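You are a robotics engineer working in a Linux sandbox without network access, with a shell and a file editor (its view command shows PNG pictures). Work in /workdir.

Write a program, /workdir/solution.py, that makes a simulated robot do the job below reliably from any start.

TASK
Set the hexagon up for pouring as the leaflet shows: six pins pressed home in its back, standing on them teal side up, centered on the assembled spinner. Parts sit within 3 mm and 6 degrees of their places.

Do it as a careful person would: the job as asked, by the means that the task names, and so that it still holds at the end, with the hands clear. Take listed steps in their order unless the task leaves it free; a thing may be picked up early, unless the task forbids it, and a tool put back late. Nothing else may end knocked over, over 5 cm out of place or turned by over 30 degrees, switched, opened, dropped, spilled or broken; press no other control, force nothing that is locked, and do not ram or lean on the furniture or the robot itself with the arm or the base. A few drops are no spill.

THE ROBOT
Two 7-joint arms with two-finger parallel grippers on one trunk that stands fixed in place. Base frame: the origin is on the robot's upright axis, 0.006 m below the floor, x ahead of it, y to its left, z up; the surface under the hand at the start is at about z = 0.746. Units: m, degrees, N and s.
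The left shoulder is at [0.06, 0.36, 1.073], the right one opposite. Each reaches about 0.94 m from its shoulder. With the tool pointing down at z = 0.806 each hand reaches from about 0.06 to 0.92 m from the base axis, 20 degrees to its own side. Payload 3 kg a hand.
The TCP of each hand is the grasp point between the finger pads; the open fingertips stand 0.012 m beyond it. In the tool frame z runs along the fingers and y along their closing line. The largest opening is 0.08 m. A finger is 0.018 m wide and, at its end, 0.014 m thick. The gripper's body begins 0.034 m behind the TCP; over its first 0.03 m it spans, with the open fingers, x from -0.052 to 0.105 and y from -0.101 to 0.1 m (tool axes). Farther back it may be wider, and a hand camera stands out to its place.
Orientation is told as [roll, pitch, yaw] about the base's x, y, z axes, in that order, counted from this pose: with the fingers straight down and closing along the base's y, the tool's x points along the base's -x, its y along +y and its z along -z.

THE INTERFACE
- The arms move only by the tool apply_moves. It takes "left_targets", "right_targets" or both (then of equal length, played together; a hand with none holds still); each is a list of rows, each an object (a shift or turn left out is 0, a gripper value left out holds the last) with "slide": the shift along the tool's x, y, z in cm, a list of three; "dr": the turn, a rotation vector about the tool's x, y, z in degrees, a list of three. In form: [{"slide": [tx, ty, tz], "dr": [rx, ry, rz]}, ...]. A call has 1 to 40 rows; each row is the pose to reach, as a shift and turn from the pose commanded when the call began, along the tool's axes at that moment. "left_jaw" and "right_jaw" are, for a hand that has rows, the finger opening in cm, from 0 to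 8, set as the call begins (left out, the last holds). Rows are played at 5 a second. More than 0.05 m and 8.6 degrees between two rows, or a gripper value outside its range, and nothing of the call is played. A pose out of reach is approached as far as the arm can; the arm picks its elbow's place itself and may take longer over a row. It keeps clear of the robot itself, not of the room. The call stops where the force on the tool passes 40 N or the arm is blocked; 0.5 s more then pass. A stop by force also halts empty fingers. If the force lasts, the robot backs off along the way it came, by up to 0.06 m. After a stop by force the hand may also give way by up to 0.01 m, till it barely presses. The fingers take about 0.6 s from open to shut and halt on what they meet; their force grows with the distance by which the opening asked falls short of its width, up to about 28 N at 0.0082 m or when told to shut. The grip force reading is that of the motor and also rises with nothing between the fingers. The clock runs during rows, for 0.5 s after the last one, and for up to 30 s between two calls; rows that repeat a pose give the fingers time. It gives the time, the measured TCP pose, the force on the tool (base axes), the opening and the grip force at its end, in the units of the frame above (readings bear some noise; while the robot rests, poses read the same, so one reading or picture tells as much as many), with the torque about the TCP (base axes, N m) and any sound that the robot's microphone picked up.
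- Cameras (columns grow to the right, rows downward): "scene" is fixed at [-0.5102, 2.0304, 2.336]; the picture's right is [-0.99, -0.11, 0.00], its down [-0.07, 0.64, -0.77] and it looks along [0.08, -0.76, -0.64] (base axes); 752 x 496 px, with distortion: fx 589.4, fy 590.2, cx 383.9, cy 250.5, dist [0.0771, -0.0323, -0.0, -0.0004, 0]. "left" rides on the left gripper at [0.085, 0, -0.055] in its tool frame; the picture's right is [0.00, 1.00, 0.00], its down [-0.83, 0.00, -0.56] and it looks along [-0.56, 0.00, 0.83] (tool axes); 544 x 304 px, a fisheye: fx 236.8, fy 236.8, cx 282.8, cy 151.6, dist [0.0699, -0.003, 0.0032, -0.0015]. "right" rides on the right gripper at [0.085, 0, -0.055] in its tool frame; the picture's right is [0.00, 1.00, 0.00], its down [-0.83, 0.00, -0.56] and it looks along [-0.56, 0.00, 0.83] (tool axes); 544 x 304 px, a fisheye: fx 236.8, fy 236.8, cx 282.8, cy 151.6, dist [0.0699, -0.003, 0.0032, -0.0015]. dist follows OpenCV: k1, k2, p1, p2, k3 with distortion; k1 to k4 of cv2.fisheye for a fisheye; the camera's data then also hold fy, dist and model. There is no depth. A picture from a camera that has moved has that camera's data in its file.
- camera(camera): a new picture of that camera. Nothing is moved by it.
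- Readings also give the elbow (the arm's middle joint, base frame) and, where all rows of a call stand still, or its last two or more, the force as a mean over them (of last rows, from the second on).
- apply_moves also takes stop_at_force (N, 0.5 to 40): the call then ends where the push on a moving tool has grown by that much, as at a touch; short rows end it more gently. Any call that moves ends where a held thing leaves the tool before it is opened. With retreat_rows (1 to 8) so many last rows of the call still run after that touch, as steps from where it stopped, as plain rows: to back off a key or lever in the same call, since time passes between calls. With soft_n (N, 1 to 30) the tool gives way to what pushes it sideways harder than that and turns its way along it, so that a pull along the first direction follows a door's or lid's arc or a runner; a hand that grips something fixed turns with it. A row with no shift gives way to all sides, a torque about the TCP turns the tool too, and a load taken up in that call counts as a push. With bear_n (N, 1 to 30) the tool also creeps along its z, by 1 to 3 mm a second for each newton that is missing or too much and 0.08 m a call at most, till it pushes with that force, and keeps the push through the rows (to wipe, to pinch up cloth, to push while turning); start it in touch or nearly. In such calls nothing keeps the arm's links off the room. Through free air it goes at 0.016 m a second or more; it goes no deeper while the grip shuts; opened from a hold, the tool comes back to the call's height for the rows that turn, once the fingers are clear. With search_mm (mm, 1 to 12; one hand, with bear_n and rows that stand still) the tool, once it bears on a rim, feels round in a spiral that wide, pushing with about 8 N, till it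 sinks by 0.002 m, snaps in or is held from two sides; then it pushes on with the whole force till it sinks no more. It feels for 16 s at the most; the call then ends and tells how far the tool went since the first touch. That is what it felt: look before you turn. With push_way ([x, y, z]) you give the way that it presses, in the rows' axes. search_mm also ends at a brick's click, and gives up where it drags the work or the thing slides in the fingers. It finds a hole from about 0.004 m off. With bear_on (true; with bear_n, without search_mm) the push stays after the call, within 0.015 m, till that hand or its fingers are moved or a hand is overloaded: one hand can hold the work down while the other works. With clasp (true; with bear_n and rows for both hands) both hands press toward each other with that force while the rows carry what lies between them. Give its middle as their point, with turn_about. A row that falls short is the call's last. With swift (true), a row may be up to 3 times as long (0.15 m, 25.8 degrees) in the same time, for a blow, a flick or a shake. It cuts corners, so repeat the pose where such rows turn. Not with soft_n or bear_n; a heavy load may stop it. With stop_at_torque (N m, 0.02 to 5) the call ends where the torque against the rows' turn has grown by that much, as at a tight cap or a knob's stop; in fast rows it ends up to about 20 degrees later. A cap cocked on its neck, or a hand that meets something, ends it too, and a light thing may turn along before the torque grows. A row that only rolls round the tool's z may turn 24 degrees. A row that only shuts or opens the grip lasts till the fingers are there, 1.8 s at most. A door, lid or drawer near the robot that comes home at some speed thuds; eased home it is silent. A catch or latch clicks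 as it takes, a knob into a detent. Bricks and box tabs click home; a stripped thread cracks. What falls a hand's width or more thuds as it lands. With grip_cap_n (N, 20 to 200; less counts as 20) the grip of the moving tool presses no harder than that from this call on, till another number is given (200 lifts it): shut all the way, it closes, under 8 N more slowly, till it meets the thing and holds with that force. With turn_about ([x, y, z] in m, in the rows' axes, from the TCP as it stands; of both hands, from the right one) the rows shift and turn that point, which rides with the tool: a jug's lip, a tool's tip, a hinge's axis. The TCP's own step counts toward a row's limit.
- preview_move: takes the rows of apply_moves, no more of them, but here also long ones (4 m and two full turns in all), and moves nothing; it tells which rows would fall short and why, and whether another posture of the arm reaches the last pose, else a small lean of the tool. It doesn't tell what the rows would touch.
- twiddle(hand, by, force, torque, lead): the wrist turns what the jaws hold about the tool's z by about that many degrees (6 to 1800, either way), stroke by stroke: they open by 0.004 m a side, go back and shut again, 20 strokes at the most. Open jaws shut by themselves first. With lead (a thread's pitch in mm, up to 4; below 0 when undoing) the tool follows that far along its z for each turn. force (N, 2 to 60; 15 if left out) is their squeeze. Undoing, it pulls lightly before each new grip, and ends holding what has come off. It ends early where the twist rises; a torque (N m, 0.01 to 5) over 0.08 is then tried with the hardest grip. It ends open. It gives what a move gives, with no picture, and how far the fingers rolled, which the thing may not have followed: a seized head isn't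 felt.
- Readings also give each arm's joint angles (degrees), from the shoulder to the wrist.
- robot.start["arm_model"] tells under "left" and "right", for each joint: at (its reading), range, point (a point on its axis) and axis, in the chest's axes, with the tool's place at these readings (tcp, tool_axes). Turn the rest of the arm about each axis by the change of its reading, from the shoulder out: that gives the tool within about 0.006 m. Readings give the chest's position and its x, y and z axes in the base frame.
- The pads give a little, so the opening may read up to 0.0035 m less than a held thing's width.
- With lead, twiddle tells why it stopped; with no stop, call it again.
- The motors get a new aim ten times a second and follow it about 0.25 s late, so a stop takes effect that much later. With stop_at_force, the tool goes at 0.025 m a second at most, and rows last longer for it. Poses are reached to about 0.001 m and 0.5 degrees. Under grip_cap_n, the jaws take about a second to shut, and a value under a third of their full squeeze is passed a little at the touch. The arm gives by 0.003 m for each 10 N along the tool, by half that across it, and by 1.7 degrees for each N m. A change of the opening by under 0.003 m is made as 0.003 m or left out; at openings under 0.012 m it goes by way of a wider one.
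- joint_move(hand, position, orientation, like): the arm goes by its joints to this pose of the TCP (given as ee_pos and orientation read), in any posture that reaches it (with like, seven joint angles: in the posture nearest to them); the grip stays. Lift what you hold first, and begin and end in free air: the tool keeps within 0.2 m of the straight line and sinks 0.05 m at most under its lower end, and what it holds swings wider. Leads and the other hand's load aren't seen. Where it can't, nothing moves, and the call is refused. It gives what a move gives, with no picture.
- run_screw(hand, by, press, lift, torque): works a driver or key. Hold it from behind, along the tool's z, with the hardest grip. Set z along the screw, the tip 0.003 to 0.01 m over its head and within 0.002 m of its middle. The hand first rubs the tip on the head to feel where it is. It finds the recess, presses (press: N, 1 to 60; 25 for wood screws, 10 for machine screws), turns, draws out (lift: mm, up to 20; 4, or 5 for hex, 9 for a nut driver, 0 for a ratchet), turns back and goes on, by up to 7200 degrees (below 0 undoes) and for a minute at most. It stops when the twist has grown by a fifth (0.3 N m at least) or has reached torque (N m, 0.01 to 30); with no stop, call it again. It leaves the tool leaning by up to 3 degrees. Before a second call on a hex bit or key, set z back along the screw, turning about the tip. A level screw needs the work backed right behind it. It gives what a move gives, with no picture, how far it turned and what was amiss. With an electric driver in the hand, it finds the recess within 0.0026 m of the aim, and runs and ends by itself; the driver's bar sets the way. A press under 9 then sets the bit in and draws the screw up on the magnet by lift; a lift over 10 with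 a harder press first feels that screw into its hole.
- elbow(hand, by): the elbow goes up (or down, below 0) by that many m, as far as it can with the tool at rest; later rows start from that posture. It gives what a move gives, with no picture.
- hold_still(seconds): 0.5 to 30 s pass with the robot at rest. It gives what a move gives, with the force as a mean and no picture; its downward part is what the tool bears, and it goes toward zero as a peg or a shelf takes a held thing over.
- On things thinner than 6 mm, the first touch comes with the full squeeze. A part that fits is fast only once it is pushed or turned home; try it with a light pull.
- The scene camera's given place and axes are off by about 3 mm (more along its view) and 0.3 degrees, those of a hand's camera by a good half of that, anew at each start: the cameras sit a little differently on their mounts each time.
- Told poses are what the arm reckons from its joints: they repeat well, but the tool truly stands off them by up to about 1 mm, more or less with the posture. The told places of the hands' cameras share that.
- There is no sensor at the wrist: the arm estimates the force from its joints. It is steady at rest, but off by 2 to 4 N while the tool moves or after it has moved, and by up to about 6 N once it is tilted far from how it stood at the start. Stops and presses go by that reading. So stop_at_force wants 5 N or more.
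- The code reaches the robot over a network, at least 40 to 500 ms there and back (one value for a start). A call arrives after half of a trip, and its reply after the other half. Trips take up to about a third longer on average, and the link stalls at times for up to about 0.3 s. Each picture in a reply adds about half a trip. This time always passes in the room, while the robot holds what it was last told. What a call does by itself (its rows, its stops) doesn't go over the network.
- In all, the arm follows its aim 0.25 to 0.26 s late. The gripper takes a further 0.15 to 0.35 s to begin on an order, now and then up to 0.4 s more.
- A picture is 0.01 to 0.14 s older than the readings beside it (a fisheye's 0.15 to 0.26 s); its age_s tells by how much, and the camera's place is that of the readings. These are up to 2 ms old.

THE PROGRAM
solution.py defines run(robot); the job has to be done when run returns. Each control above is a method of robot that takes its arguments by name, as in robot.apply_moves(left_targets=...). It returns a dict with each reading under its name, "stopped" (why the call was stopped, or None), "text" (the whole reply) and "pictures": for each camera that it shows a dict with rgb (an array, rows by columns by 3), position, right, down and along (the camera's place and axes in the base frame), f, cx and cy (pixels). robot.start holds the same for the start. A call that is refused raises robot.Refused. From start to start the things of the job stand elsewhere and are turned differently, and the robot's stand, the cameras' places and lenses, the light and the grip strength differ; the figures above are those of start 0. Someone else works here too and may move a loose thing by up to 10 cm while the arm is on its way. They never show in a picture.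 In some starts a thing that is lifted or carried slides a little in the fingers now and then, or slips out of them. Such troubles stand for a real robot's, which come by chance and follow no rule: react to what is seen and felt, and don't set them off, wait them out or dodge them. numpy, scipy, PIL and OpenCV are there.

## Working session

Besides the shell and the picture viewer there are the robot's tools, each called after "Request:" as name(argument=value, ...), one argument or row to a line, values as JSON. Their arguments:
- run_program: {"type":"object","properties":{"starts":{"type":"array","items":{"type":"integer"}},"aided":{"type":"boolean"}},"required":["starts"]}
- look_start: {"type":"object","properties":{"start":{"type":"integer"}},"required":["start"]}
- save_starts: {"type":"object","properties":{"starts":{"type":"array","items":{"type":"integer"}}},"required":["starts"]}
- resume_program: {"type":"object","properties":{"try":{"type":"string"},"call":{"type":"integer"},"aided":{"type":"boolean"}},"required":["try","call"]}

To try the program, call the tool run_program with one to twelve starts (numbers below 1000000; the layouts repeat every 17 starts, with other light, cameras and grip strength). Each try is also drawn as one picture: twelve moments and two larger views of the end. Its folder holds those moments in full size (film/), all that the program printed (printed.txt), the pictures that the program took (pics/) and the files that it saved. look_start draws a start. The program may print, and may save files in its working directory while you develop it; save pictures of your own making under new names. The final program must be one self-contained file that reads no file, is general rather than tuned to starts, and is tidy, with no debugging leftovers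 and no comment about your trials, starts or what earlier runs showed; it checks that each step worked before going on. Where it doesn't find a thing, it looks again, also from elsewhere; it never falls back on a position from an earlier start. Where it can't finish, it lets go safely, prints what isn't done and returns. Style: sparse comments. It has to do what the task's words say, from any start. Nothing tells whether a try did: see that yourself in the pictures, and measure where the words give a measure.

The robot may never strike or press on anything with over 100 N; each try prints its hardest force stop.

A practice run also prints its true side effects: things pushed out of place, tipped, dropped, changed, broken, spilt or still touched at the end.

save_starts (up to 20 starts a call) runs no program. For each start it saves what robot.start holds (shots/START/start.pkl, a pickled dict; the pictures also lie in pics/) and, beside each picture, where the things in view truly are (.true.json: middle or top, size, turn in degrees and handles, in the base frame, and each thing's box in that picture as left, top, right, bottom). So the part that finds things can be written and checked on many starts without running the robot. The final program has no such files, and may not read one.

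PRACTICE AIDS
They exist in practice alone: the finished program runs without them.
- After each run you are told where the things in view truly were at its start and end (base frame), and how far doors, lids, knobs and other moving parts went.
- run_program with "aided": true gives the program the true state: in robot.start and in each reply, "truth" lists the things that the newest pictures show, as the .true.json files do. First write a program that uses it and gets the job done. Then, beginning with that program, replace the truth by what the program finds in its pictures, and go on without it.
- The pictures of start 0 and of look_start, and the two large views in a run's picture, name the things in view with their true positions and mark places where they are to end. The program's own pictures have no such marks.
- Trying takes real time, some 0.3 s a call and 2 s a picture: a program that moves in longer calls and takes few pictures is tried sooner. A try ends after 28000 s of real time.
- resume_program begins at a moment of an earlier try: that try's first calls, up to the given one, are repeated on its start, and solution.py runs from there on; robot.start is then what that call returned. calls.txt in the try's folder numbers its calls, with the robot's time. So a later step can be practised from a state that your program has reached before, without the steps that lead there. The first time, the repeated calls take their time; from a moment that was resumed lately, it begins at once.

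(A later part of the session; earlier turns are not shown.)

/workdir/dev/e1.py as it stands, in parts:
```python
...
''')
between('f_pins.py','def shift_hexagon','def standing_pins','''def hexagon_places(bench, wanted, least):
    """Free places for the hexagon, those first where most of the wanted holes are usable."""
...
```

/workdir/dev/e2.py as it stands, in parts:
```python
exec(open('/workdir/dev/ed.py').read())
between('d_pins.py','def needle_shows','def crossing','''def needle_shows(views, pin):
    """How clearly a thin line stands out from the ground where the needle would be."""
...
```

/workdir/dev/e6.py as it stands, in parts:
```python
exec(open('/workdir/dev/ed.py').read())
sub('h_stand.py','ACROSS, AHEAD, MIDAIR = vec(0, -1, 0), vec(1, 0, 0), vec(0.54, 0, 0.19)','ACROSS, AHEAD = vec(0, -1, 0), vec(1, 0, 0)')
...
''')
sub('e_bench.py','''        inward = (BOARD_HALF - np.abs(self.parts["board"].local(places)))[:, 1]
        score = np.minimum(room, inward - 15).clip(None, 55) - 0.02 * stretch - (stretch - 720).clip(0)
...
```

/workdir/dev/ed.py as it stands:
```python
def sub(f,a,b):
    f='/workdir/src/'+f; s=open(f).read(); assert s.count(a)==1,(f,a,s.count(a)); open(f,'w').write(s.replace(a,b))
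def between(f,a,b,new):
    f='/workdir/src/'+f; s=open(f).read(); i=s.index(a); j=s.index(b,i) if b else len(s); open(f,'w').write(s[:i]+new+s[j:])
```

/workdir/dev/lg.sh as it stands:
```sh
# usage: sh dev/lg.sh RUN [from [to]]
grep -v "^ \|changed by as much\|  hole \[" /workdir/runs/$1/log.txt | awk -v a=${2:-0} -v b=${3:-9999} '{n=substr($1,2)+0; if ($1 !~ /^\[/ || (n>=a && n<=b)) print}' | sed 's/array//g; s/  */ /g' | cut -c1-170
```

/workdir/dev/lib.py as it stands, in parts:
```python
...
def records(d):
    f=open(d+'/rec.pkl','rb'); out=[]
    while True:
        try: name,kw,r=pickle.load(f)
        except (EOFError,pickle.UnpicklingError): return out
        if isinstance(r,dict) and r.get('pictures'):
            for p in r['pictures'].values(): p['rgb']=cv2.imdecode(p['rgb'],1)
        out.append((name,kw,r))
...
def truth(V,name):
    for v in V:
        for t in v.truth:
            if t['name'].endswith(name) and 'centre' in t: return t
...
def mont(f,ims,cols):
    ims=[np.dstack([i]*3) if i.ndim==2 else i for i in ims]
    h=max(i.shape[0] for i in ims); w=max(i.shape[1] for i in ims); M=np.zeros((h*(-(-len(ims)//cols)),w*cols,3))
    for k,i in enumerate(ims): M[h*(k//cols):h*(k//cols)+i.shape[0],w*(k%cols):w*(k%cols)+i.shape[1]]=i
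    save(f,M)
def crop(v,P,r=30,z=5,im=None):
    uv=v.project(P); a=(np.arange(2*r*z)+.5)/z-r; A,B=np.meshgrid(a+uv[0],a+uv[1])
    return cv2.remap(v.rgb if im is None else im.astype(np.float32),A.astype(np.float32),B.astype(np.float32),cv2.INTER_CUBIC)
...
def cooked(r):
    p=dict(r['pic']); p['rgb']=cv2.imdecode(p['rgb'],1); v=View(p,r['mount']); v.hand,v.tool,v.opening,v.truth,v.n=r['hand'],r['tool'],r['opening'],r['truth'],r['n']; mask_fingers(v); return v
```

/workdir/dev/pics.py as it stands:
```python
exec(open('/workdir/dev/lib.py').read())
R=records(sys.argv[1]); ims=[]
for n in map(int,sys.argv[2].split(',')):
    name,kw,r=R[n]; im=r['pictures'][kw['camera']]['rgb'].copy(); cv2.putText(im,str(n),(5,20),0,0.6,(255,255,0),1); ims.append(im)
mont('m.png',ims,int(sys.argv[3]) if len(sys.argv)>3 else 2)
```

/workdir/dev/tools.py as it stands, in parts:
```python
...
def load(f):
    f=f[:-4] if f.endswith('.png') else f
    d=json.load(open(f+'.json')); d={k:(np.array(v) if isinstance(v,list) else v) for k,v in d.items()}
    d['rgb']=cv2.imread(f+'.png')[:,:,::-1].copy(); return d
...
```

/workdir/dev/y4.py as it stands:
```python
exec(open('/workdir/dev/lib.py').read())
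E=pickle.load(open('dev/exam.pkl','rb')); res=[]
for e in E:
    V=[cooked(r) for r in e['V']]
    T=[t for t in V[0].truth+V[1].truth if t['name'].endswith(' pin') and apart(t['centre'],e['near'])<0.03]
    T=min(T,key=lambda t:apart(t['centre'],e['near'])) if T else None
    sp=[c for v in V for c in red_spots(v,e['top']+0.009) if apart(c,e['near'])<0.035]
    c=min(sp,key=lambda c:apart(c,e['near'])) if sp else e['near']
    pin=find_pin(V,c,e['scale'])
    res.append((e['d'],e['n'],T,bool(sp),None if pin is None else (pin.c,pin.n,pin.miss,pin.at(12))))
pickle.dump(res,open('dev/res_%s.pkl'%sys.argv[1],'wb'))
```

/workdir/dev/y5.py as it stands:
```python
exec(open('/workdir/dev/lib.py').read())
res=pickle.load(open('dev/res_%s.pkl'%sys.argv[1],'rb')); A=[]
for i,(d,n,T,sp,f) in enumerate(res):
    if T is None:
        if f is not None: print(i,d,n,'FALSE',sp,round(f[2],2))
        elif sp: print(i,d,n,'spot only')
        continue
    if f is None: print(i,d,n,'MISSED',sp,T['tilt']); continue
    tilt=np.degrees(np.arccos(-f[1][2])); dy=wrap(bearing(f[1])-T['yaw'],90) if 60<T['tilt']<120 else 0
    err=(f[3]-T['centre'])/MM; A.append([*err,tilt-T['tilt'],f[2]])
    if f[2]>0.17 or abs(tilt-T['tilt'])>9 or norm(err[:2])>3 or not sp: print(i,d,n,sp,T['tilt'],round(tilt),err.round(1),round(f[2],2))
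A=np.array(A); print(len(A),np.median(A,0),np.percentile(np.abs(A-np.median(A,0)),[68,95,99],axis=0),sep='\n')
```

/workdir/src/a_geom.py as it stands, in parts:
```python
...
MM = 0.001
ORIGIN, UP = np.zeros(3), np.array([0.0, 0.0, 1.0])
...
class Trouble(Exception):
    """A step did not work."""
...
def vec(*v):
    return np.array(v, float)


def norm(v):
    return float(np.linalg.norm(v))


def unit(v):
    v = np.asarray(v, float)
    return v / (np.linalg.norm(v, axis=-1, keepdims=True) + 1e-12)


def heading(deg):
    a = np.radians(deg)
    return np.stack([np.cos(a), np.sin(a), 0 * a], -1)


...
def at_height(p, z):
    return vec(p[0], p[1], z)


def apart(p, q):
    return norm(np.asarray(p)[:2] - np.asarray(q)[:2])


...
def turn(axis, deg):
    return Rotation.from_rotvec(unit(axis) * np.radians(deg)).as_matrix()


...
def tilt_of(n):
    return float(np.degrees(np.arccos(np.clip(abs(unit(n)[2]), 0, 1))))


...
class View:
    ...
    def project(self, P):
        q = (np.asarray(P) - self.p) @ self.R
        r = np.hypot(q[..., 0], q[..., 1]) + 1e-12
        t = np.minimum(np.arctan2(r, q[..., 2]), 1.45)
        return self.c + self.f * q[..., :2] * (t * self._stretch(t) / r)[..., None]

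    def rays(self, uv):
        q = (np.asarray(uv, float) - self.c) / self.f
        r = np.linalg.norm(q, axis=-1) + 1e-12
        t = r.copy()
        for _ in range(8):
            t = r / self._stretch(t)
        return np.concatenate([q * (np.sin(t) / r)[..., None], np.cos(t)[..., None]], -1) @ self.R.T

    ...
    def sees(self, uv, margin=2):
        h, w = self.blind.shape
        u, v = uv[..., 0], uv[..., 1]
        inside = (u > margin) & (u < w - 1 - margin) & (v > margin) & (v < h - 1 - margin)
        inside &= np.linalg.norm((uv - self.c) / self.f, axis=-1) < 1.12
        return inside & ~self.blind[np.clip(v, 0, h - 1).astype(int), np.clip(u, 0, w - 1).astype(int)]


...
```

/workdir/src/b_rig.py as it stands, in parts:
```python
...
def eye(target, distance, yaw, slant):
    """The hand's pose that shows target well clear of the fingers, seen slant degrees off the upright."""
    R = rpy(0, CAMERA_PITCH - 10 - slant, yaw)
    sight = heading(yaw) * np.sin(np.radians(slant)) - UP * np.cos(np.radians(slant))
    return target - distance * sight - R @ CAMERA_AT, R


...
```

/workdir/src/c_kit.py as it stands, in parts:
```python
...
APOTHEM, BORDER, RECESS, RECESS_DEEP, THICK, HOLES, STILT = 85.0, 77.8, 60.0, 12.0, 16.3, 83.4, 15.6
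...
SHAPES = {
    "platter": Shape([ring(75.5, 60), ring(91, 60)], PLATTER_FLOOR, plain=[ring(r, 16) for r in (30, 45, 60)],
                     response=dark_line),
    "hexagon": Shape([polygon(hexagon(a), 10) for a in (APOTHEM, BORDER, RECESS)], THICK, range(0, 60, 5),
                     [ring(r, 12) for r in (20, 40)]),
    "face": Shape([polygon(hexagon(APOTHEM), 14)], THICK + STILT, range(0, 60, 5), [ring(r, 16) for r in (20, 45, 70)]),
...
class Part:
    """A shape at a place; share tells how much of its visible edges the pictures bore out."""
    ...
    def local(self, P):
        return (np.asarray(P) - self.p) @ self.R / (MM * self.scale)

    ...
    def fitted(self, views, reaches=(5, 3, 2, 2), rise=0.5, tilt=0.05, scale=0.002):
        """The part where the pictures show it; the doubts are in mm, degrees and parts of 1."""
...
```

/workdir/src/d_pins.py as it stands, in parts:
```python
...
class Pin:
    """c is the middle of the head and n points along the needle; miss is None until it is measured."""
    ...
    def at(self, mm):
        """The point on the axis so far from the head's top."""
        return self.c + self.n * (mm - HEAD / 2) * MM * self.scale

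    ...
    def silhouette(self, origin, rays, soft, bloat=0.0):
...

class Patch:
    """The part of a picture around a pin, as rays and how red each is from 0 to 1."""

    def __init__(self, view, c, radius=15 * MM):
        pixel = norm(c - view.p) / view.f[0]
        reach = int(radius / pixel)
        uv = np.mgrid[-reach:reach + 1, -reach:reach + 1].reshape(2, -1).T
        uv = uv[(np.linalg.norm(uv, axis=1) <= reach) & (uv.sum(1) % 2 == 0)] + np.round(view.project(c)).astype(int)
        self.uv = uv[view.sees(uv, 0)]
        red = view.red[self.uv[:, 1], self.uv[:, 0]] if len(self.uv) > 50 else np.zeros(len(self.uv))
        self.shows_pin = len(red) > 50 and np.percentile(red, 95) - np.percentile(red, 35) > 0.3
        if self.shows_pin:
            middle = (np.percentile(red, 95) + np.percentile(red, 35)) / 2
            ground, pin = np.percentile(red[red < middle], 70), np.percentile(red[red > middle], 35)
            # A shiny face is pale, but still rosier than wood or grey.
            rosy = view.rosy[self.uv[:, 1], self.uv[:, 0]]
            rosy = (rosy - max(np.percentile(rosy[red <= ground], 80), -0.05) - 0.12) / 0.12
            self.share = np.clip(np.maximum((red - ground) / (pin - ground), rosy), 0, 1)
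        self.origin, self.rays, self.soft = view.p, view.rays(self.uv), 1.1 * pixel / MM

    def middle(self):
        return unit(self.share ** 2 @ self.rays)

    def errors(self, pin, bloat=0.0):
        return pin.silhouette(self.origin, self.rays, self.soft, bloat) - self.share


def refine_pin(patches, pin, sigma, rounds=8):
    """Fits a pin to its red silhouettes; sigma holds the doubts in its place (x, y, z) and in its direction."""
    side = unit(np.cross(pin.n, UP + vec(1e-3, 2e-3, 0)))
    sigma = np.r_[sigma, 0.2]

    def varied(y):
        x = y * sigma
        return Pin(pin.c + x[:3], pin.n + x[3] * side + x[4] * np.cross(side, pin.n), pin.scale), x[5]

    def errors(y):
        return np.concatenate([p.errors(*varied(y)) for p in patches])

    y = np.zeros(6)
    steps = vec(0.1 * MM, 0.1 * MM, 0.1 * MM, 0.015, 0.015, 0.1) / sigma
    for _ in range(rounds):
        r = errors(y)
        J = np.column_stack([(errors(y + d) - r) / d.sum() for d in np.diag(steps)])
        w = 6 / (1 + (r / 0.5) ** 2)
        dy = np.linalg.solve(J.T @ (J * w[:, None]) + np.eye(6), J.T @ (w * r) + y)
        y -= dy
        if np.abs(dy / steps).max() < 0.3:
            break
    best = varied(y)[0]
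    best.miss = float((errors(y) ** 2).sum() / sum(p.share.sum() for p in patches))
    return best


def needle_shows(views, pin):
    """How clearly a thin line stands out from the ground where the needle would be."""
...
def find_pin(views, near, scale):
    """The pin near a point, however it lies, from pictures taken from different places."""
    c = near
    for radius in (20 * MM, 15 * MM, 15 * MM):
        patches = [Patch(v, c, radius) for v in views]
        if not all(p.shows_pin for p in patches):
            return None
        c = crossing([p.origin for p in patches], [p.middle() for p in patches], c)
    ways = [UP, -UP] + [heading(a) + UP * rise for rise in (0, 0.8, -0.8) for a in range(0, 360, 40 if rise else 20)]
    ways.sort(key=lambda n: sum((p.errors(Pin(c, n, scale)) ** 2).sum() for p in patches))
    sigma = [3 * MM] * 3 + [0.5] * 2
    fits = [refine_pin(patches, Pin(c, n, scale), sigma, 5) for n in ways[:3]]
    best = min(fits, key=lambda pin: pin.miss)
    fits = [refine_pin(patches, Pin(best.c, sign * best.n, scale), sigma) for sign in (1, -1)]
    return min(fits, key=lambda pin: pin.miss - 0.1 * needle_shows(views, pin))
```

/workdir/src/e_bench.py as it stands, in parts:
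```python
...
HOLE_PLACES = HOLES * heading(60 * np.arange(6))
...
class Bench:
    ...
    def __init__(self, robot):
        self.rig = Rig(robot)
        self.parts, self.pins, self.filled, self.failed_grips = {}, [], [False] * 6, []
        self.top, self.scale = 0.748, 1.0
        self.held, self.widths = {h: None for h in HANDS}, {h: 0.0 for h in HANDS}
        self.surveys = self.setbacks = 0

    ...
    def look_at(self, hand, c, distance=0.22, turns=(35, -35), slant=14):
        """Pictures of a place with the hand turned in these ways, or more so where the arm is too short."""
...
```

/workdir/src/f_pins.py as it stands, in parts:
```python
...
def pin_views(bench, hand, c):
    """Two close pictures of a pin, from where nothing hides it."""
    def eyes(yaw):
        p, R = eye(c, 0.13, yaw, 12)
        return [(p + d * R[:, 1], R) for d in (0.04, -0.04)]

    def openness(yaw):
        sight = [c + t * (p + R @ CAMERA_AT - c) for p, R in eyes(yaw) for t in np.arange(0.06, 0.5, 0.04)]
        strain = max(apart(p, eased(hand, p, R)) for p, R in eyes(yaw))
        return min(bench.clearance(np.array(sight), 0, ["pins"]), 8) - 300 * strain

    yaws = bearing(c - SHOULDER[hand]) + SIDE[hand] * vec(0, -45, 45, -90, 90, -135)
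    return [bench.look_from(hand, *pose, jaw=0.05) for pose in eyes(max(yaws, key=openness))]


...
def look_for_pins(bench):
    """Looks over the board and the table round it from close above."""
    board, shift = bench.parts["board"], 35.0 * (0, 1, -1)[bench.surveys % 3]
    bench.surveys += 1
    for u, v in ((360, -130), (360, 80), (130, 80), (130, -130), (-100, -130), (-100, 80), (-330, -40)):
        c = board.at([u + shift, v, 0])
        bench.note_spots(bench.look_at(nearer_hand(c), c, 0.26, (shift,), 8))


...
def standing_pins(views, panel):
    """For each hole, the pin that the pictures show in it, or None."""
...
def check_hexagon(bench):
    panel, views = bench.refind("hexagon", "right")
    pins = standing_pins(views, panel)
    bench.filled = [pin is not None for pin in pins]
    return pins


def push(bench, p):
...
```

View /workdir/m.png

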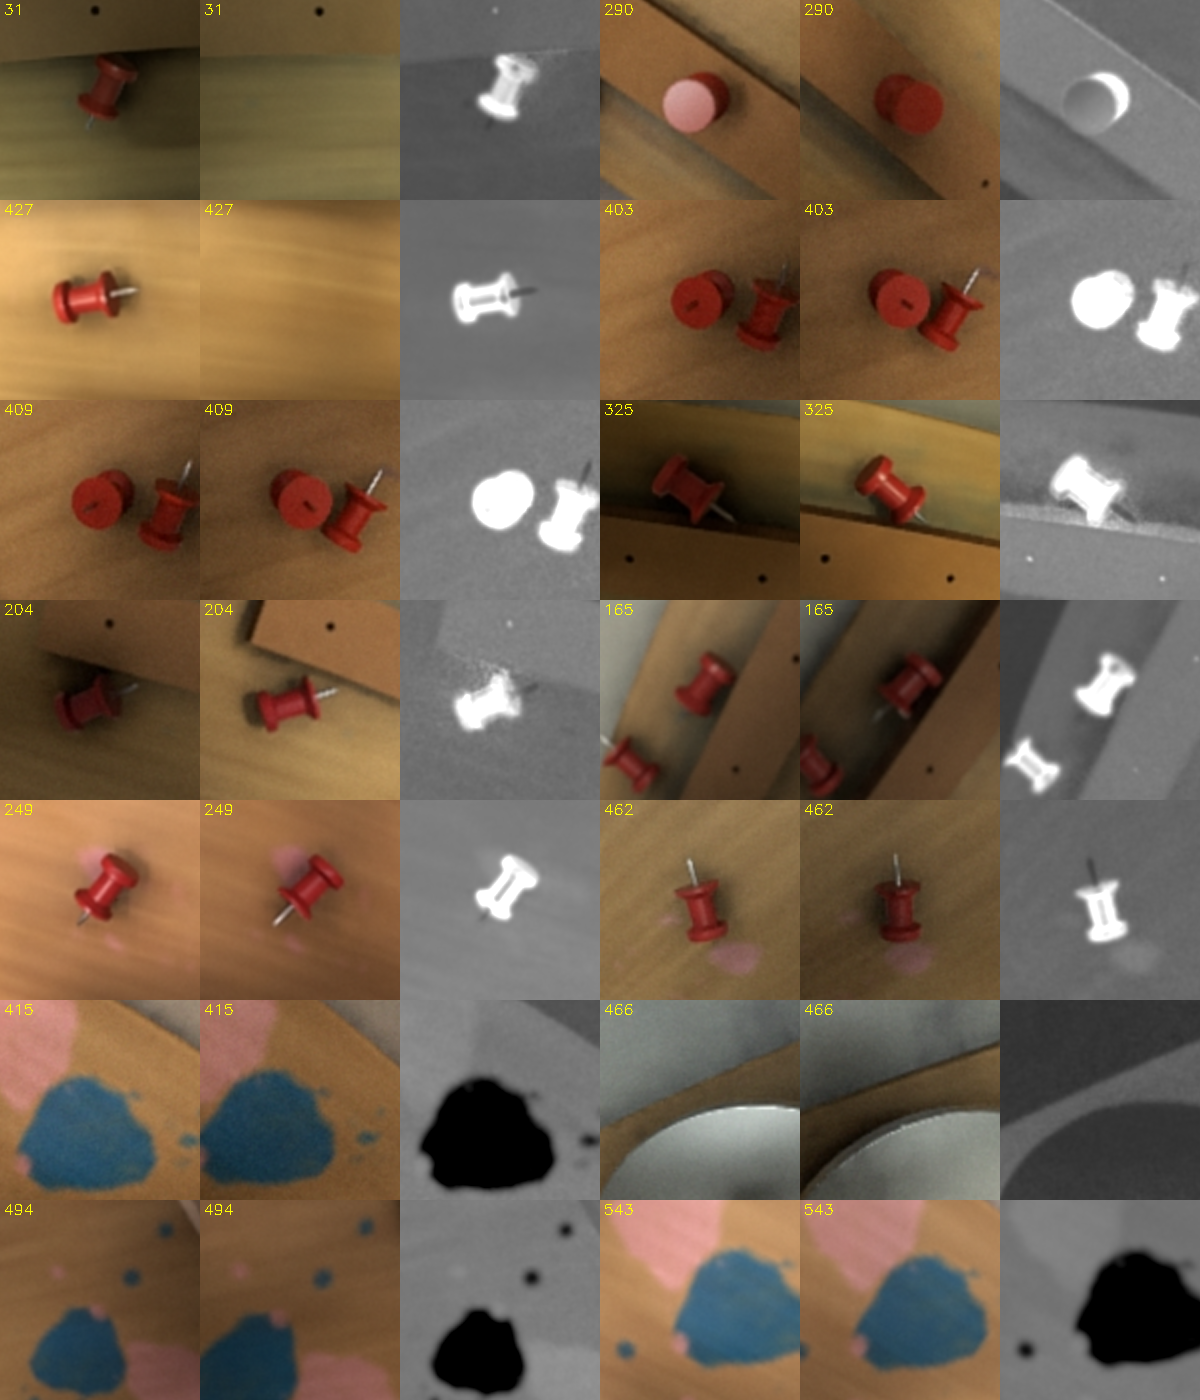

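```bash
cd /workdir && cat > /tmp/e.py <<'E'
exec(open('/workdir/dev/ed.py').read())
between('d_pins.py','class Patch:','def refine_pin','''class Patch:
    """The part of a picture around a pin: its rays, and how far each surely or possibly meets a pin, from 0 to 1."""

    def __init__(self, view, c, radius=15 * MM):
        pixel = norm(c - view.p) / view.f[0]
        reach = int(radius / pixel)
        uv = np.mgrid[-reach:reach + 1, -reach:reach + 1].reshape(2, -1).T
        uv = uv[(np.linalg.norm(uv, axis=1) <= reach) & (uv.sum(1) % 2 == 0)] + np.round(view.project(c)).astype(int)
        self.uv = uv = uv[view.sees(uv, 0)]
        self.origin, self.rays, self.soft, self.shows_pin = view.p, view.rays(uv), 1.1 * pixel / MM, False
        if len(uv) > 50:
            red, rosy = view.red[uv[:, 1], uv[:, 0]], view.rosy[uv[:, 1], uv[:, 0]]
            low, high = np.percentile(red, (35, 97))
            self.shows_pin = high - low > (0.15 if np.ptp(np.percentile(rosy, (35, 97))) > 0.2 else 0.33)
        if self.shows_pin:
            reddish = red > (low + high) / 2
            ground, pin = np.percentile(red[~reddish], 70), np.percentile(red[reddish], 35)
            self.sure = np.clip((red - ground) / (pin - ground), 0, 1)
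            # A shiny face is pale but rosier than wood; so are some stains.
            rosy = (rosy - max(np.median(rosy[red <= ground]), -0.05) - 0.1) / 0.1
            self.possible = np.clip(rosy, self.sure, 1)

    def middle(self, c, spread):
        """The ray to the middle of the red around c."""
        off = np.linalg.norm(np.cross(self.rays, c - self.origin), axis=1)
        return unit((self.sure + self.possible) ** 2 * np.exp(-0.5 * (off / spread) ** 2) @ self.rays)

    def errors(self, pin, bloat=0.0):
        drawn = pin.silhouette(self.origin, self.rays, self.soft, bloat)
        return drawn - np.clip(drawn, 0.8 * self.sure + 0.2 * self.possible, self.possible)

    def close_errors(self, pin):
        """The errors on and just around the pin, and its area."""
        drawn, around = (pin.silhouette(self.origin, self.rays, self.soft, bloat) for bloat in (0, 3))
        return vec(self.errors(pin) ** 2 @ around, drawn.sum())


''')
sub('d_pins.py',"    best.miss = float((errors(y) ** 2).sum() / sum(p.share.sum() for p in patches))\n","    wrong, area = sum(p.close_errors(best) for p in patches)\n    best.miss = float(wrong + 1) / (area + 1)\n")
sub('d_pins.py',"""    for radius in (20 * MM, 15 * MM, 15 * MM):
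        patches = [Patch(v, c, radius) for v in views]
""","""    for radius, spread in ((20, 10), (17, 6), (15, 5), (15, 5), (15, 5), (15, 5)):
        patches = [Patch(v, c, radius * MM) for v in views]
""")
sub('d_pins.py',"[p.middle() for p in patches]","[p.middle(c, spread * MM) for p in patches]")
E
python3 /tmp/e.py; time python3 dev/y4.py new; python3 dev/y5.py new
```

```text
31 runs/031_start45 114 MISSED True 92
165 runs/039_start49 177 True 92 102 [-0.8  2.   3. ] 0.1
171 runs/039_start49 497 FALSE True 0.01
172 runs/039_start49 551 True 0 178 [0.5 0.2 7.6] 0.01
203 runs/039_start53 166 True 0 92 [-32.4 -15.   -7.2] 0.01
228 runs/039_start57 262 FALSE True 0.01
279 runs/039_start65 114 FALSE True 0.02
309 runs/043_start201 316 FALSE True 0.01
325 runs/043_start208 161 True 92 102 [-0.3 -0.5  1.3] 0.05
399 runs/043_start351 289 True 0 179 [-0.4 -1.1  6.9] 0.03
403 runs/043_start352 107 True 180 165 [0.6 3.2 6.2] 0.29
415 runs/043_start352 474 spot only
416 runs/043_start352 478 spot only
427 runs/043_start359 296 MISSED True 92
466 runs/046_start66 246 spot only
494 runs/046_start68 248 spot only
524 runs/046_start72 388 True 92 123 [-1.7 -0.3  4.6] 0.04
539 runs/046_start76 142 True 92 56 [ 0.3  1.6 -0.2] 0.06
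543 runs/046_start76 256 spot only
560 runs/046_start77 209 FALSE True 0.02
579 runs/046_start82 333 FALSE True 0.02
527
[-0.065  0.07   0.378 -0.138  0.015]
[[ 0.698  0.545  0.695  2.121  0.005]
 [ 1.397  1.133  1.549  4.491  0.02 ]
 [ 1.828  1.714  2.512 13.733  0.043]]
real	2m20.347s
user	2m19.429s
sys	0m0.771s
```

```bash
cd /workdir && cat > dev/y6.py <<'E'
exec(open('/workdir/dev/lib.py').read())
E=pickle.load(open('dev/exam.pkl','rb')); res=pickle.load(open('dev/res_%s.pkl'%sys.argv[1],'rb')); ims=[]
for i in map(int,sys.argv[2].split(',')):
    e=E[i]; V=[cooked(r) for r in e['V']]; T=res[i][2]; c=vec(*T['centre']) if T else e['near']; f=res[i][4]
    for v in V:
        im=crop(v,c,33,3); cv2.putText(im,str(i),(3,14),0,0.5,(255,255,0)); ims.append(im)
        ims.append(crop(v,c,33,3,v.red)*170+40)
        p=Patch(v,f[0] if f else c); im=np.zeros(v.rgb.shape,np.float32)
        if p.shows_pin:
            im[p.uv[:,1],p.uv[:,0]]=np.stack([p.sure,Pin(f[0],f[1],e['scale']).silhouette(p.origin,p.rays,p.soft) if f else 0*p.sure,p.possible],1)*215+40
        ims.append(crop(v,c,33,3,cv2.dilate(im,np.ones((1,2),np.uint8))))
mont('m.png',ims,6)
E
python3 dev/y6.py new 172,399,403,524,539,165
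```

```text
(no output)
```

View /workdir/m.png

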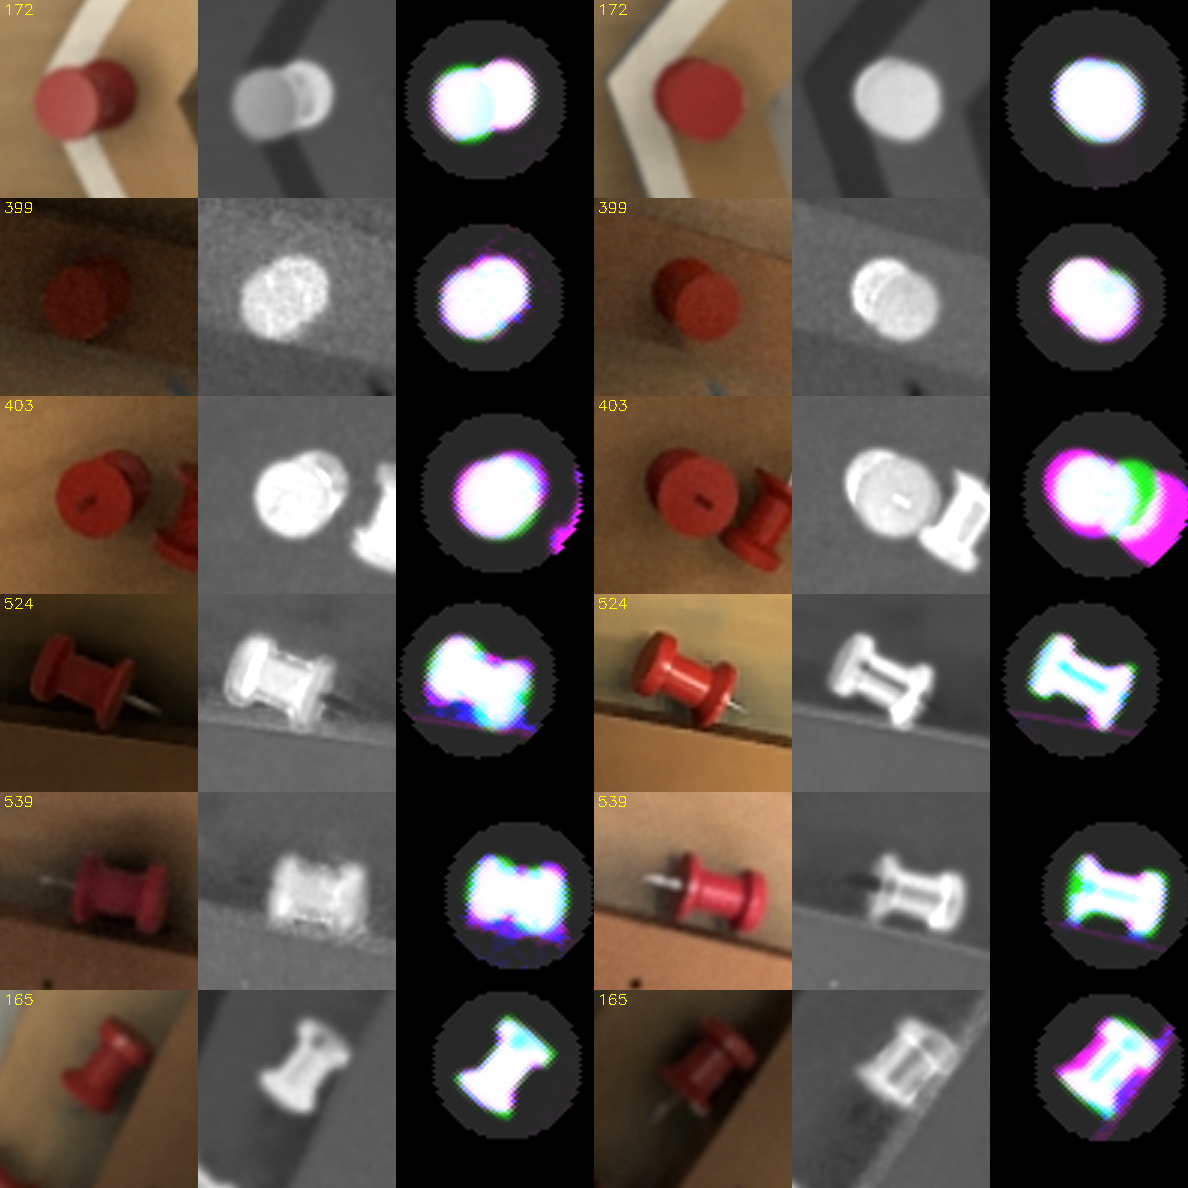

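```bash
cd /workdir && cat > /tmp/e.py <<'E'
exec(open('/workdir/dev/ed.py').read())
between('d_pins.py',"    ways = [UP, -UP]",None,'''    ways = [UP] + [heading(a) for a in range(0, 180, 20)] + [heading(a) + 0.8 * UP for a in range(0, 360, 40)]
    guesses = [Pin(c + shift, n, scale) for n in ways for shift in [ORIGIN, *np.vstack([np.eye(3), -np.eye(3)]) * 4 * MM]]
    guesses.sort(key=lambda pin: sum((p.errors(pin).clip(-0.5) ** 2).sum() for p in patches))
    free, level, upright = ([3 * MM] * 3 + doubts for doubts in ([0.5, 0.5], [0.5, 1e-3], [1e-3, 1e-3]))
    best = min((refine_pin(patches, pin, free, 5) for pin in guesses[:4]), key=lambda pin: pin.miss)
    # Most pins lie or stand, so a slanting one has to fit clearly better.
    fits = [(refine_pin(patches, Pin(best.c, sign * n, scale), sigma), sigma is free)
            for n, sigma in ((best.n, free), (at_height(best.n, 0), level), (UP, upright)) for sign in (1, -1)]
    global DBG; DBG = [round(f[0].miss, 3) for f in fits]
    return min(fits, key=lambda fit: fit[0].miss + fit[1] * (0.005 + 0.6 * fit[0].miss) - 0.1 * needle_shows(views, fit[0]))[0]
''')
E
python3 /tmp/e.py; sed -i 's/pin.miss,pin.at(12))/pin.miss,pin.at(12),globals().get("DBG"))/' dev/y4.py; sed -i 's/or not sp: print(i,d,n,sp,T\[.tilt.\],round(tilt),err.round(1),round(f\[2\],2))/or not sp or 100<T["tilt"]<170 or 5<T["tilt"]<85: print(i,d,n,sp,T["tilt"],round(tilt),err.round(1),round(f[2],2),np.array(f[4]))/' dev/y5.py; time python3 dev/y4.py new; python3 dev/y5.py new
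```

```text
31 runs/031_start45 114 MISSED True 92
60 runs/031_start48 283 True 126 126 [-0.1  0.2 -0.9] 0.01 [0.013 0.025 0.097 0.103 0.323 0.319]
61 runs/031_start48 288 True 126 129 [-1.1 -0.8 -0.3] 0.02 [0.021 0.036 0.107 0.112 0.364 0.365]
171 runs/039_start49 497 FALSE True 0.01
203 runs/039_start53 166 True 0 90 [-32.4 -15.   -7.4] 0.02 [0.017 0.013 0.019 0.015 0.344 0.343]
228 runs/039_start57 262 FALSE True 0.01
279 runs/039_start65 114 FALSE True 0.02
285 runs/039_start65 285 True 126 129 [0.3 0.1 0.9] 0.02 [0.017 0.025 0.097 0.101 0.322 0.319]
286 runs/039_start65 290 True 126 130 [-1.3 -0.6 -1. ] 0.02 [0.015 0.024 0.11  0.114 0.387 0.387]
305 runs/043_start201 288 True 126 127 [-0.5  0.1 -0.3] 0.02 [0.017 0.03  0.109 0.118 0.348 0.344]
306 runs/043_start201 293 True 126 129 [-1.  -0.6 -0.6] 0.03 [0.034 0.048 0.105 0.107 0.341 0.343]
307 runs/043_start201 302 True 141 144 [-1.   0.4  0.3] 0.01 [0.015 0.024 0.144 0.152 0.231 0.23 ]
308 runs/043_start201 307 True 141 141 [-1.2  0.1 -0.5] 0.03 [0.033 0.045 0.161 0.163 0.296 0.297]
309 runs/043_start201 316 FALSE True 0.01
399 runs/043_start351 289 True 0 180 [-0.4 -1.   6.9] 0.03 [0.031 0.025 0.324 0.318 0.031 0.024]
415 runs/043_start352 474 spot only
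416 runs/043_start352 478 spot only
427 runs/043_start359 296 MISSED True 92
466 runs/046_start66 246 spot only
494 runs/046_start68 248 spot only
543 runs/046_start76 256 spot only
560 runs/046_start77 209 FALSE True 0.02
570 runs/046_start82 263 True 126 127 [-0.2  0.4 -0.6] 0.01 [0.009 0.017 0.094 0.096 0.314 0.311]
571 runs/046_start82 268 True 126 129 [-1.  -1.  -0.4] 0.01 [0.013 0.02  0.089 0.093 0.359 0.36 ]
575 runs/046_start82 310 True 136 139 [-0.5  0.2 -0.6] 0.01 [0.014 0.023 0.128 0.136 0.259 0.256]
576 runs/046_start82 316 True 136 140 [-1.3 -1.2 -0.5] 0.01 [0.014 0.017 0.151 0.157 0.315 0.314]
579 runs/046_start82 333 FALSE True 0.02
527
[-0.07   0.069  0.282 -1.997  0.015]
[[0.69  0.543 0.669 0.004 0.006]
 [1.36  1.121 1.378 2.005 0.022]
 [1.802 1.617 1.829 5.197 0.047]]
real	4m53.959s
user	4m51.678s
sys	0m1.132s
```

```bash
cd /workdir && python3 - <<'E'
exec(open('/workdir/dev/ed.py').read())
sub('d_pins.py',"    global DBG; DBG = [round(f[0].miss, 3) for f in fits]\n","")
E
cat > dev/y7.py <<'E'
exec(open('/workdir/dev/lib.py').read())
def log(*a): pass
H=pickle.load(open('dev/hexes.pkl','rb')); M=[];N=[];S=0
for i,e in enumerate(H):
    V=[cooked(r) for r in e['V']]; t=truth(V[::-1],'panel')
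    if not t or t['tilt']>20: continue
    best=max((Part(SHAPES['hexagon'],at_height(t['centre'],e['top']+THICK*MM*e['scale']),turn(UP,t['yaw']+a),e['scale']).fitted(V,(5,3,2,2)) for a in (0,30)),key=lambda p:p.share)
    if best.share<0.65: continue
    pins=standing_pins(V,best); T=[x for x in V[0].truth+V[1].truth if x['name'].endswith(' pin') and x['tilt']<20]
    for hole,pin in zip(HOLE_PLACES,pins):
        there=any(apart(x['centre'],best.at(hole))<0.005 for x in T)
        sh=sum(Patch(v,best.at(hole+8*UP)).shows_pin for v in V)
        if there!=(pin is not None) or sh!=2*there: print(i,e['d'],e['n'],there,sh,pin and pin.miss)
        if pin: M.append([*(best.local(pin.c)-hole),tilt_of(pin.n),pin.miss])
        S+=1
M=np.array(M); print(S,len(M)); print(np.percentile(M,[0,1,50,99,100],axis=0))
E
time python3 dev/y7.py
```

```text
17 runs/031_start45 315 False 2 0.016096993265446505
18 runs/031_start45 385 False 2 0.014450939805073473
19 runs/031_start45 454 False 2 0.013581684120566404
1422 764
[[-2.762 -2.426  3.941  0.013  0.011]
 [-0.714 -0.942  4.714  0.177  0.012]
 [ 0.108  0.026  7.887  1.102  0.02 ]
 [ 1.835  0.981  9.698  5.586  0.242]
 [ 2.174  1.371 10.738 11.844  0.301]]
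real	0m24.370s
user	0m24.128s
sys	0m0.230s
```

```bash
cd /workdir && python3 - <<'E'
exec(open('/workdir/dev/ed.py').read())
sub('f_pins.py',"""    pins = standing_pins(views, panel)
    bench.filled""","""    pins = standing_pins(views, panel)
    if any(was and not pin for was, pin in zip(bench.filled, pins)):
        again = standing_pins(bench.look_at("right", panel.p, 0.2, (75, 0, -75), 22), panel)
        pins = [first or second for first, second in zip(pins, again)]
    bench.filled""")
sub('f_pins.py',"""SIDE[hand] * vec(0, -45, 45, -90, 90, -135)
""","""SIDE[hand] * vec(0, -45, 45, -90, 90, -135) + (0, 25, -25)[bench.searches % 3]
""")
sub('f_pins.py',"""    board, shift = bench.parts["board"], 35.0 * (0, 1, -1)[bench.surveys % 3]
    bench.surveys += 1
""","""    bench.searches += 1
    if bench.searches > 9:
        raise Trouble("a pin can't be found")
    board, shift = bench.parts["board"], 35.0 * (0, 1, -1)[bench.searches % 3]
""")
sub('e_bench.py',"self.surveys = self.setbacks = 0","self.surveys = self.searches = self.setbacks = 0")
E
sh dev/lg.sh 046_start61 | sed -n 1,200p | grep -n -B6 -A6 "in the way" | head -70; cat dev/show.py
```

```text
41-[265 496s] gripped right 0.0114
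42-[272 515s] hover [-1.8 -0. 2.8] [0.07 0.01 1. ] 0.15 hex [1.8 1.9 0. ] 0.99
43-[274 516s] hover [-1.7 0. 1.7] [0.07 0.04 1. ] 0.26 hex [1.8 1.7 0.1] 0.99
44-[277 520s] short 1.5 [-3.8 0.8 0.5]
45-[285 528s] push 10.5 -1.8 [-4.7 1.9 14.9] 1
46-[296 549s] examined left [ 0.5994 -0.0495 0.7623] (([ 0.6017, -0.0488, 0.7623]), ([-0.1318, 0.9913, 0. ]), 0.01)
47:[300 556s] TROUBLE something is in the way of the fingers
48-[304 564s] CHECKPOINT trouble304
49-[308 572s] refind hexagon [ 0.6 0.6 -0.7] 0.0 0.97
50-[313 585s] examined left [ 0.5888 -0.1384 0.7645] None
51-[317 590s] examined left [ 0.6017 -0.0488 0.7623] (([ 0.6017, -0.0491, 0.7623]), ([-0.1286, 0.9917, 0. ]), 0.01)
52:[321 597s] TROUBLE something is in the way of the fingers
53-[325 606s] CHECKPOINT trouble325
54-[329 614s] refind hexagon [ 0.2 0. -0.1] 0.0 0.97
55-[334 625s] examined left [ 0.6017 -0.0491 0.7623] (([ 0.6018, -0.0487, 0.7623]), ([-0.1317, 0.9913, 0. ]), 0.01)
56-[339 638s] examined right [ 0.6018 -0.0487 0.7623] (([ 0.6004, -0.0497, 0.7623]), ([-0.1377, 0.9905, 0. ]), 0.04)
57-[344 646s] gripped right 0.0137
58-[355 668s] examined left [0.6519 0.0499 0.7625] (([0.6531, 0.0511, 0.7622]), ([-0.108 , 0.9942, 0. ]), 0.01)
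import sys
exec(open('/workdir/dev/lib.py').read())
d=sys.argv[1]; R=records(d)
for rng in sys.argv[2:]:
    h={'l':'left','r':'right'}[rng[0]]; a,b=map(int,rng[1:].split('-'))
    for n in range(a,b+1):
        name,kw,r=R[n]
        if name=='camera': print(n,'camera',kw['camera']); continue
        if not isinstance(r,dict) or h+'_ee_pos' not in r: print(n,name,str(r)[:200]); continue
        T=kw.get(h+'_targets')
        print(n,len(T) if T else '-',np.round(T[-1]['slide'],2) if T else '',{k:round(v,2) for k,v in kw.items() if isinstance(v,(int,float)) and 'targets' not in k},r[h+'_ee_pos'],r[h+'_orientation'],'F',r[h+'_wrist_force'],'op',r[h+'_opening'],r[h+'_gripper_force'],(r['stopped'] or '')[:90], 'SNAP'*('snap' in r['text']))
    print()
```

```bash
cd /workdir && python3 dev/show.py runs/046_start61 l297-302 l318-323; python3 - <<'E'
exec(open('/workdir/dev/lib.py').read())
R=records('runs/046_start61')
print(R[300][2]['text']); print(R[299][2]['text'])
for t in R[296][2]['truth']: print(t)
E
python3 dev/pics.py runs/046_start61 294,296,337,339
```

```text
297 12 [5.53 2.86 2.46] {'left_jaw': 1.2} [0.6002, -0.0315, 0.8051] [-0.2, 0.0, -82.7] F [-0.2, -1.3, -0.3] op 0.0122 0.1  
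298 4 [0. 0. 2.] {} [0.6001, -0.0313, 0.7855] [-0.2, 0.0, -82.8] F [-0.6, -0.6, -0.5] op 0.0122 0.0  
299 2 [ 0.06 -0.07  0.01] {} [0.5994, -0.0306, 0.7855] [-0.2, 0.0, -82.3] F [1.1, -0.7, -0.3] op 0.0122 0.1  
300 6 [0.  0.  1.6] {'stop_at_force': 8} [0.5992, -0.0312, 0.7801] [-0.3, 0.0, -82.3] F [-0.1, -0.3, -0.3] op 0.0122 0.1 stopped in row 4 (left hand): the force on the tool changed by as much as was asked; the c 
301 2 [0. 0. 0.] {} [0.5991, -0.0313, 0.7801] [-0.2, 0.0, -82.3] F [-0.2, -0.2, -0.5] op 0.0122 0.1  
302 4 [ 0.  0. -4.] {} [0.5996, -0.0305, 0.8198] [-0.2, 0.0, -82.3] F [1.2, -1.4, -0.7] op 0.0122 0.2  

318 12 [5.32 2.74 2.41] {'left_jaw': 1.2} [0.5993, -0.0314, 0.8054] [0.2, -0.2, -82.5] F [0.1, -1.0, -0.6] op 0.0122 0.0  
319 4 [0. 0. 2.] {} [0.5998, -0.03, 0.7853] [0.2, -0.2, -82.5] F [0.7, -1.1, -1.5] op 0.0122 0.1  
320 2 [-0.1  -0.06 -0.01] {} [0.599, -0.0316, 0.7853] [0.2, -0.2, -82.5] F [-0.3, -0.7, -1.1] op 0.0122 0.1  
321 6 [0.  0.  1.6] {'stop_at_force': 8} [0.5991, -0.0313, 0.7803] [0.2, -0.2, -82.6] F [0.0, -1.2, -0.1] op 0.0122 0.0 stopped in row 4 (left hand): the force on the tool changed by as much as was asked; the c 
322 2 [0. 0. 0.] {} [0.5992, -0.0313, 0.7803] [0.2, -0.2, -82.5] F [-0.1, -1.1, 0.1] op 0.0122 0.1  
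323 4 [ 0. -0. -4.] {} [0.5984, -0.0319, 0.8201] [0.2, -0.2, -82.5] F [-0.1, -0.8, -1.4] op 0.0122 0.0  

time: 555.9
left_ee_pos: [0.5992, -0.0312, 0.7801]
left_orientation: [-0.3, 0.0, -82.3]
left_wrist_force: [-0.1, -0.3, -0.3]
left_ft_torque: [0.18, -0.21, 0.03]
left_opening: 0.0122
left_gripper_force: 0.1
left_joint angles: [20.7, 45.9, 16.7, 97.7, -18.7, 39.3, -35.1]
left_elbow: [0.3161, 0.2381, 1.2361]
right_ee_pos: [0.4004, -0.56, 1.0502]
right_orientation: [0.0, -0.2, -0.1]
right_wrist_force: [-2.9, 1.3, -1.3]
right_ft_torque: [-0.17, -0.2, -0.02]
right_opening: 0.0236
right_gripper_force: 0.1
right_joint angles: [-20.1, -26.0, -9.9, 148.0, -5.0, 57.5, -26.3]
right_elbow: [-0.0058, -0.3511, 1.393]
left joints allow a turn about the tool's z of: [190.0, -190.0]
chest position: [0.0001, 0.0001, 1.0731]
chest axes: [[1.0, 0.0, 0.0], [0.0, 1.0, 0.0], [0.0, 0.0, 1.0]]
stopped in row 4 (left hand): the force on the tool changed by as much as was asked; the commanded pose now lies on the row's line, as far along as the tool got
time: 554.4
left_ee_pos: [0.5994, -0.0306, 0.7855]
left_orientation: [-0.2, 0.0, -82.3]
left_wrist_force: [1.1, -0.7, -0.3]
left_ft_torque: [0.13, -0.03, 0.28]
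left_opening: 0.0122
left_gripper_force: 0.1
left_joint angles: [20.5, 45.3, 16.8, 98.0, -18.6, 39.6, -35.2]
left_elbow: [0.314, 0.2399, 1.2391]
right_ee_pos: [0.4004, -0.56, 1.0502]
right_orientation: [0.0, -0.2, -0.1]
right_wrist_force: [-3.8, 0.6, 0.1]
right_ft_torque: [-0.04, -0.27, 0.05]
right_opening: 0.0236
right_gripper_force: 0.1
right_joint angles: [-20.1, -26.0, -9.9, 148.0, -5.0, 57.5, -26.3]
right_elbow: [-0.0058, -0.3511, 1.393]
left joints allow a turn about the tool's z of: [190.0, -190.0]
chest position: [0.0001, 0.0001, 1.0731]
chest axes: [[1.0, 0.0, 0.0], [0.0, 1.0, 0.0], [0.0, 0.0, 1.0]]
{'name': 'spinner foot', 'centre': [0.688, 0.17, 0.776], 'size': [0.129, 0.129, 0.039], 'yaw': -5.0, 'tilt': 0, 'foot_top_z': [0.757, 0.795]}
{'name': 'small turntable disc', 'centre': [0.504, 0.355, 0.776], 'size': [0.111, 0.111, 0.04], 'yaw': -78.0, 'tilt': 0, 'foot_top_z': [0.757, 0.796]}
{'name': 'round drip platter', 'centre': [0.605, 0.523, 0.777], 'size': [0.213, 0.213, 0.011], 'yaw': -78.0, 'tilt': 0, 'foot_top_z': [0.771, 0.782]}
{'name': 'small hexagon panel', 'centre': [0.708, -0.082, 0.764], 'size': [0.188, 0.163, 0.016], 'yaw': -106.0, 'tilt': 0, 'foot_top_z': [0.757, 0.772]}
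{'name': 'jumbo pin', 'centre': [0.73, -0.005, 0.776], 'size': [0.013, 0.013, 0.023], 'yaw': 54.0, 'tilt': 1, 'foot_top_z': [0.764, 0.788]}
{'name': 'jumbo pin', 'centre': [0.764, -0.139, 0.776], 'size': [0.013, 0.013, 0.023], 'yaw': 61.0, 'tilt': 0, 'foot_top_z': [0.764, 0.788]}
{'name': 'jumbo pin', 'centre': [0.652, -0.025, 0.777], 'size': [0.013, 0.013, 0.023], 'yaw': 9.0, 'tilt': 5, 'foot_top_z': [0.764, 0.789]}
{'name': 'jumbo pin', 'centre': [0.601, -0.045, 0.763], 'size': [0.013, 0.013, 0.023], 'yaw': -1.0, 'tilt': 92, 'foot_top_z': [0.755, 0.771]}
{'name': 'jumbo pin', 'centre': [0.785, -0.062, 0.776], 'size': [0.013, 0.013, 0.023], 'yaw': -15.0, 'tilt': 0, 'foot_top_z': [0.765, 0.788]}
{'name': 'jumbo pin', 'centre': [0.686, -0.158, 0.776], 'size': [0.013, 0.013, 0.023], 'yaw': 40.0, 'tilt': 0, 'foot_top_z': [0.765, 0.788]}
{'name': 'spinner kit board', 'centre': [0.628, 0.235, 0.763], 'size': [0.813, 0.314, 0.028], 'yaw': -78.0, 'tilt': 0, 'foot_top_z': [0.749, 0.777]}
```

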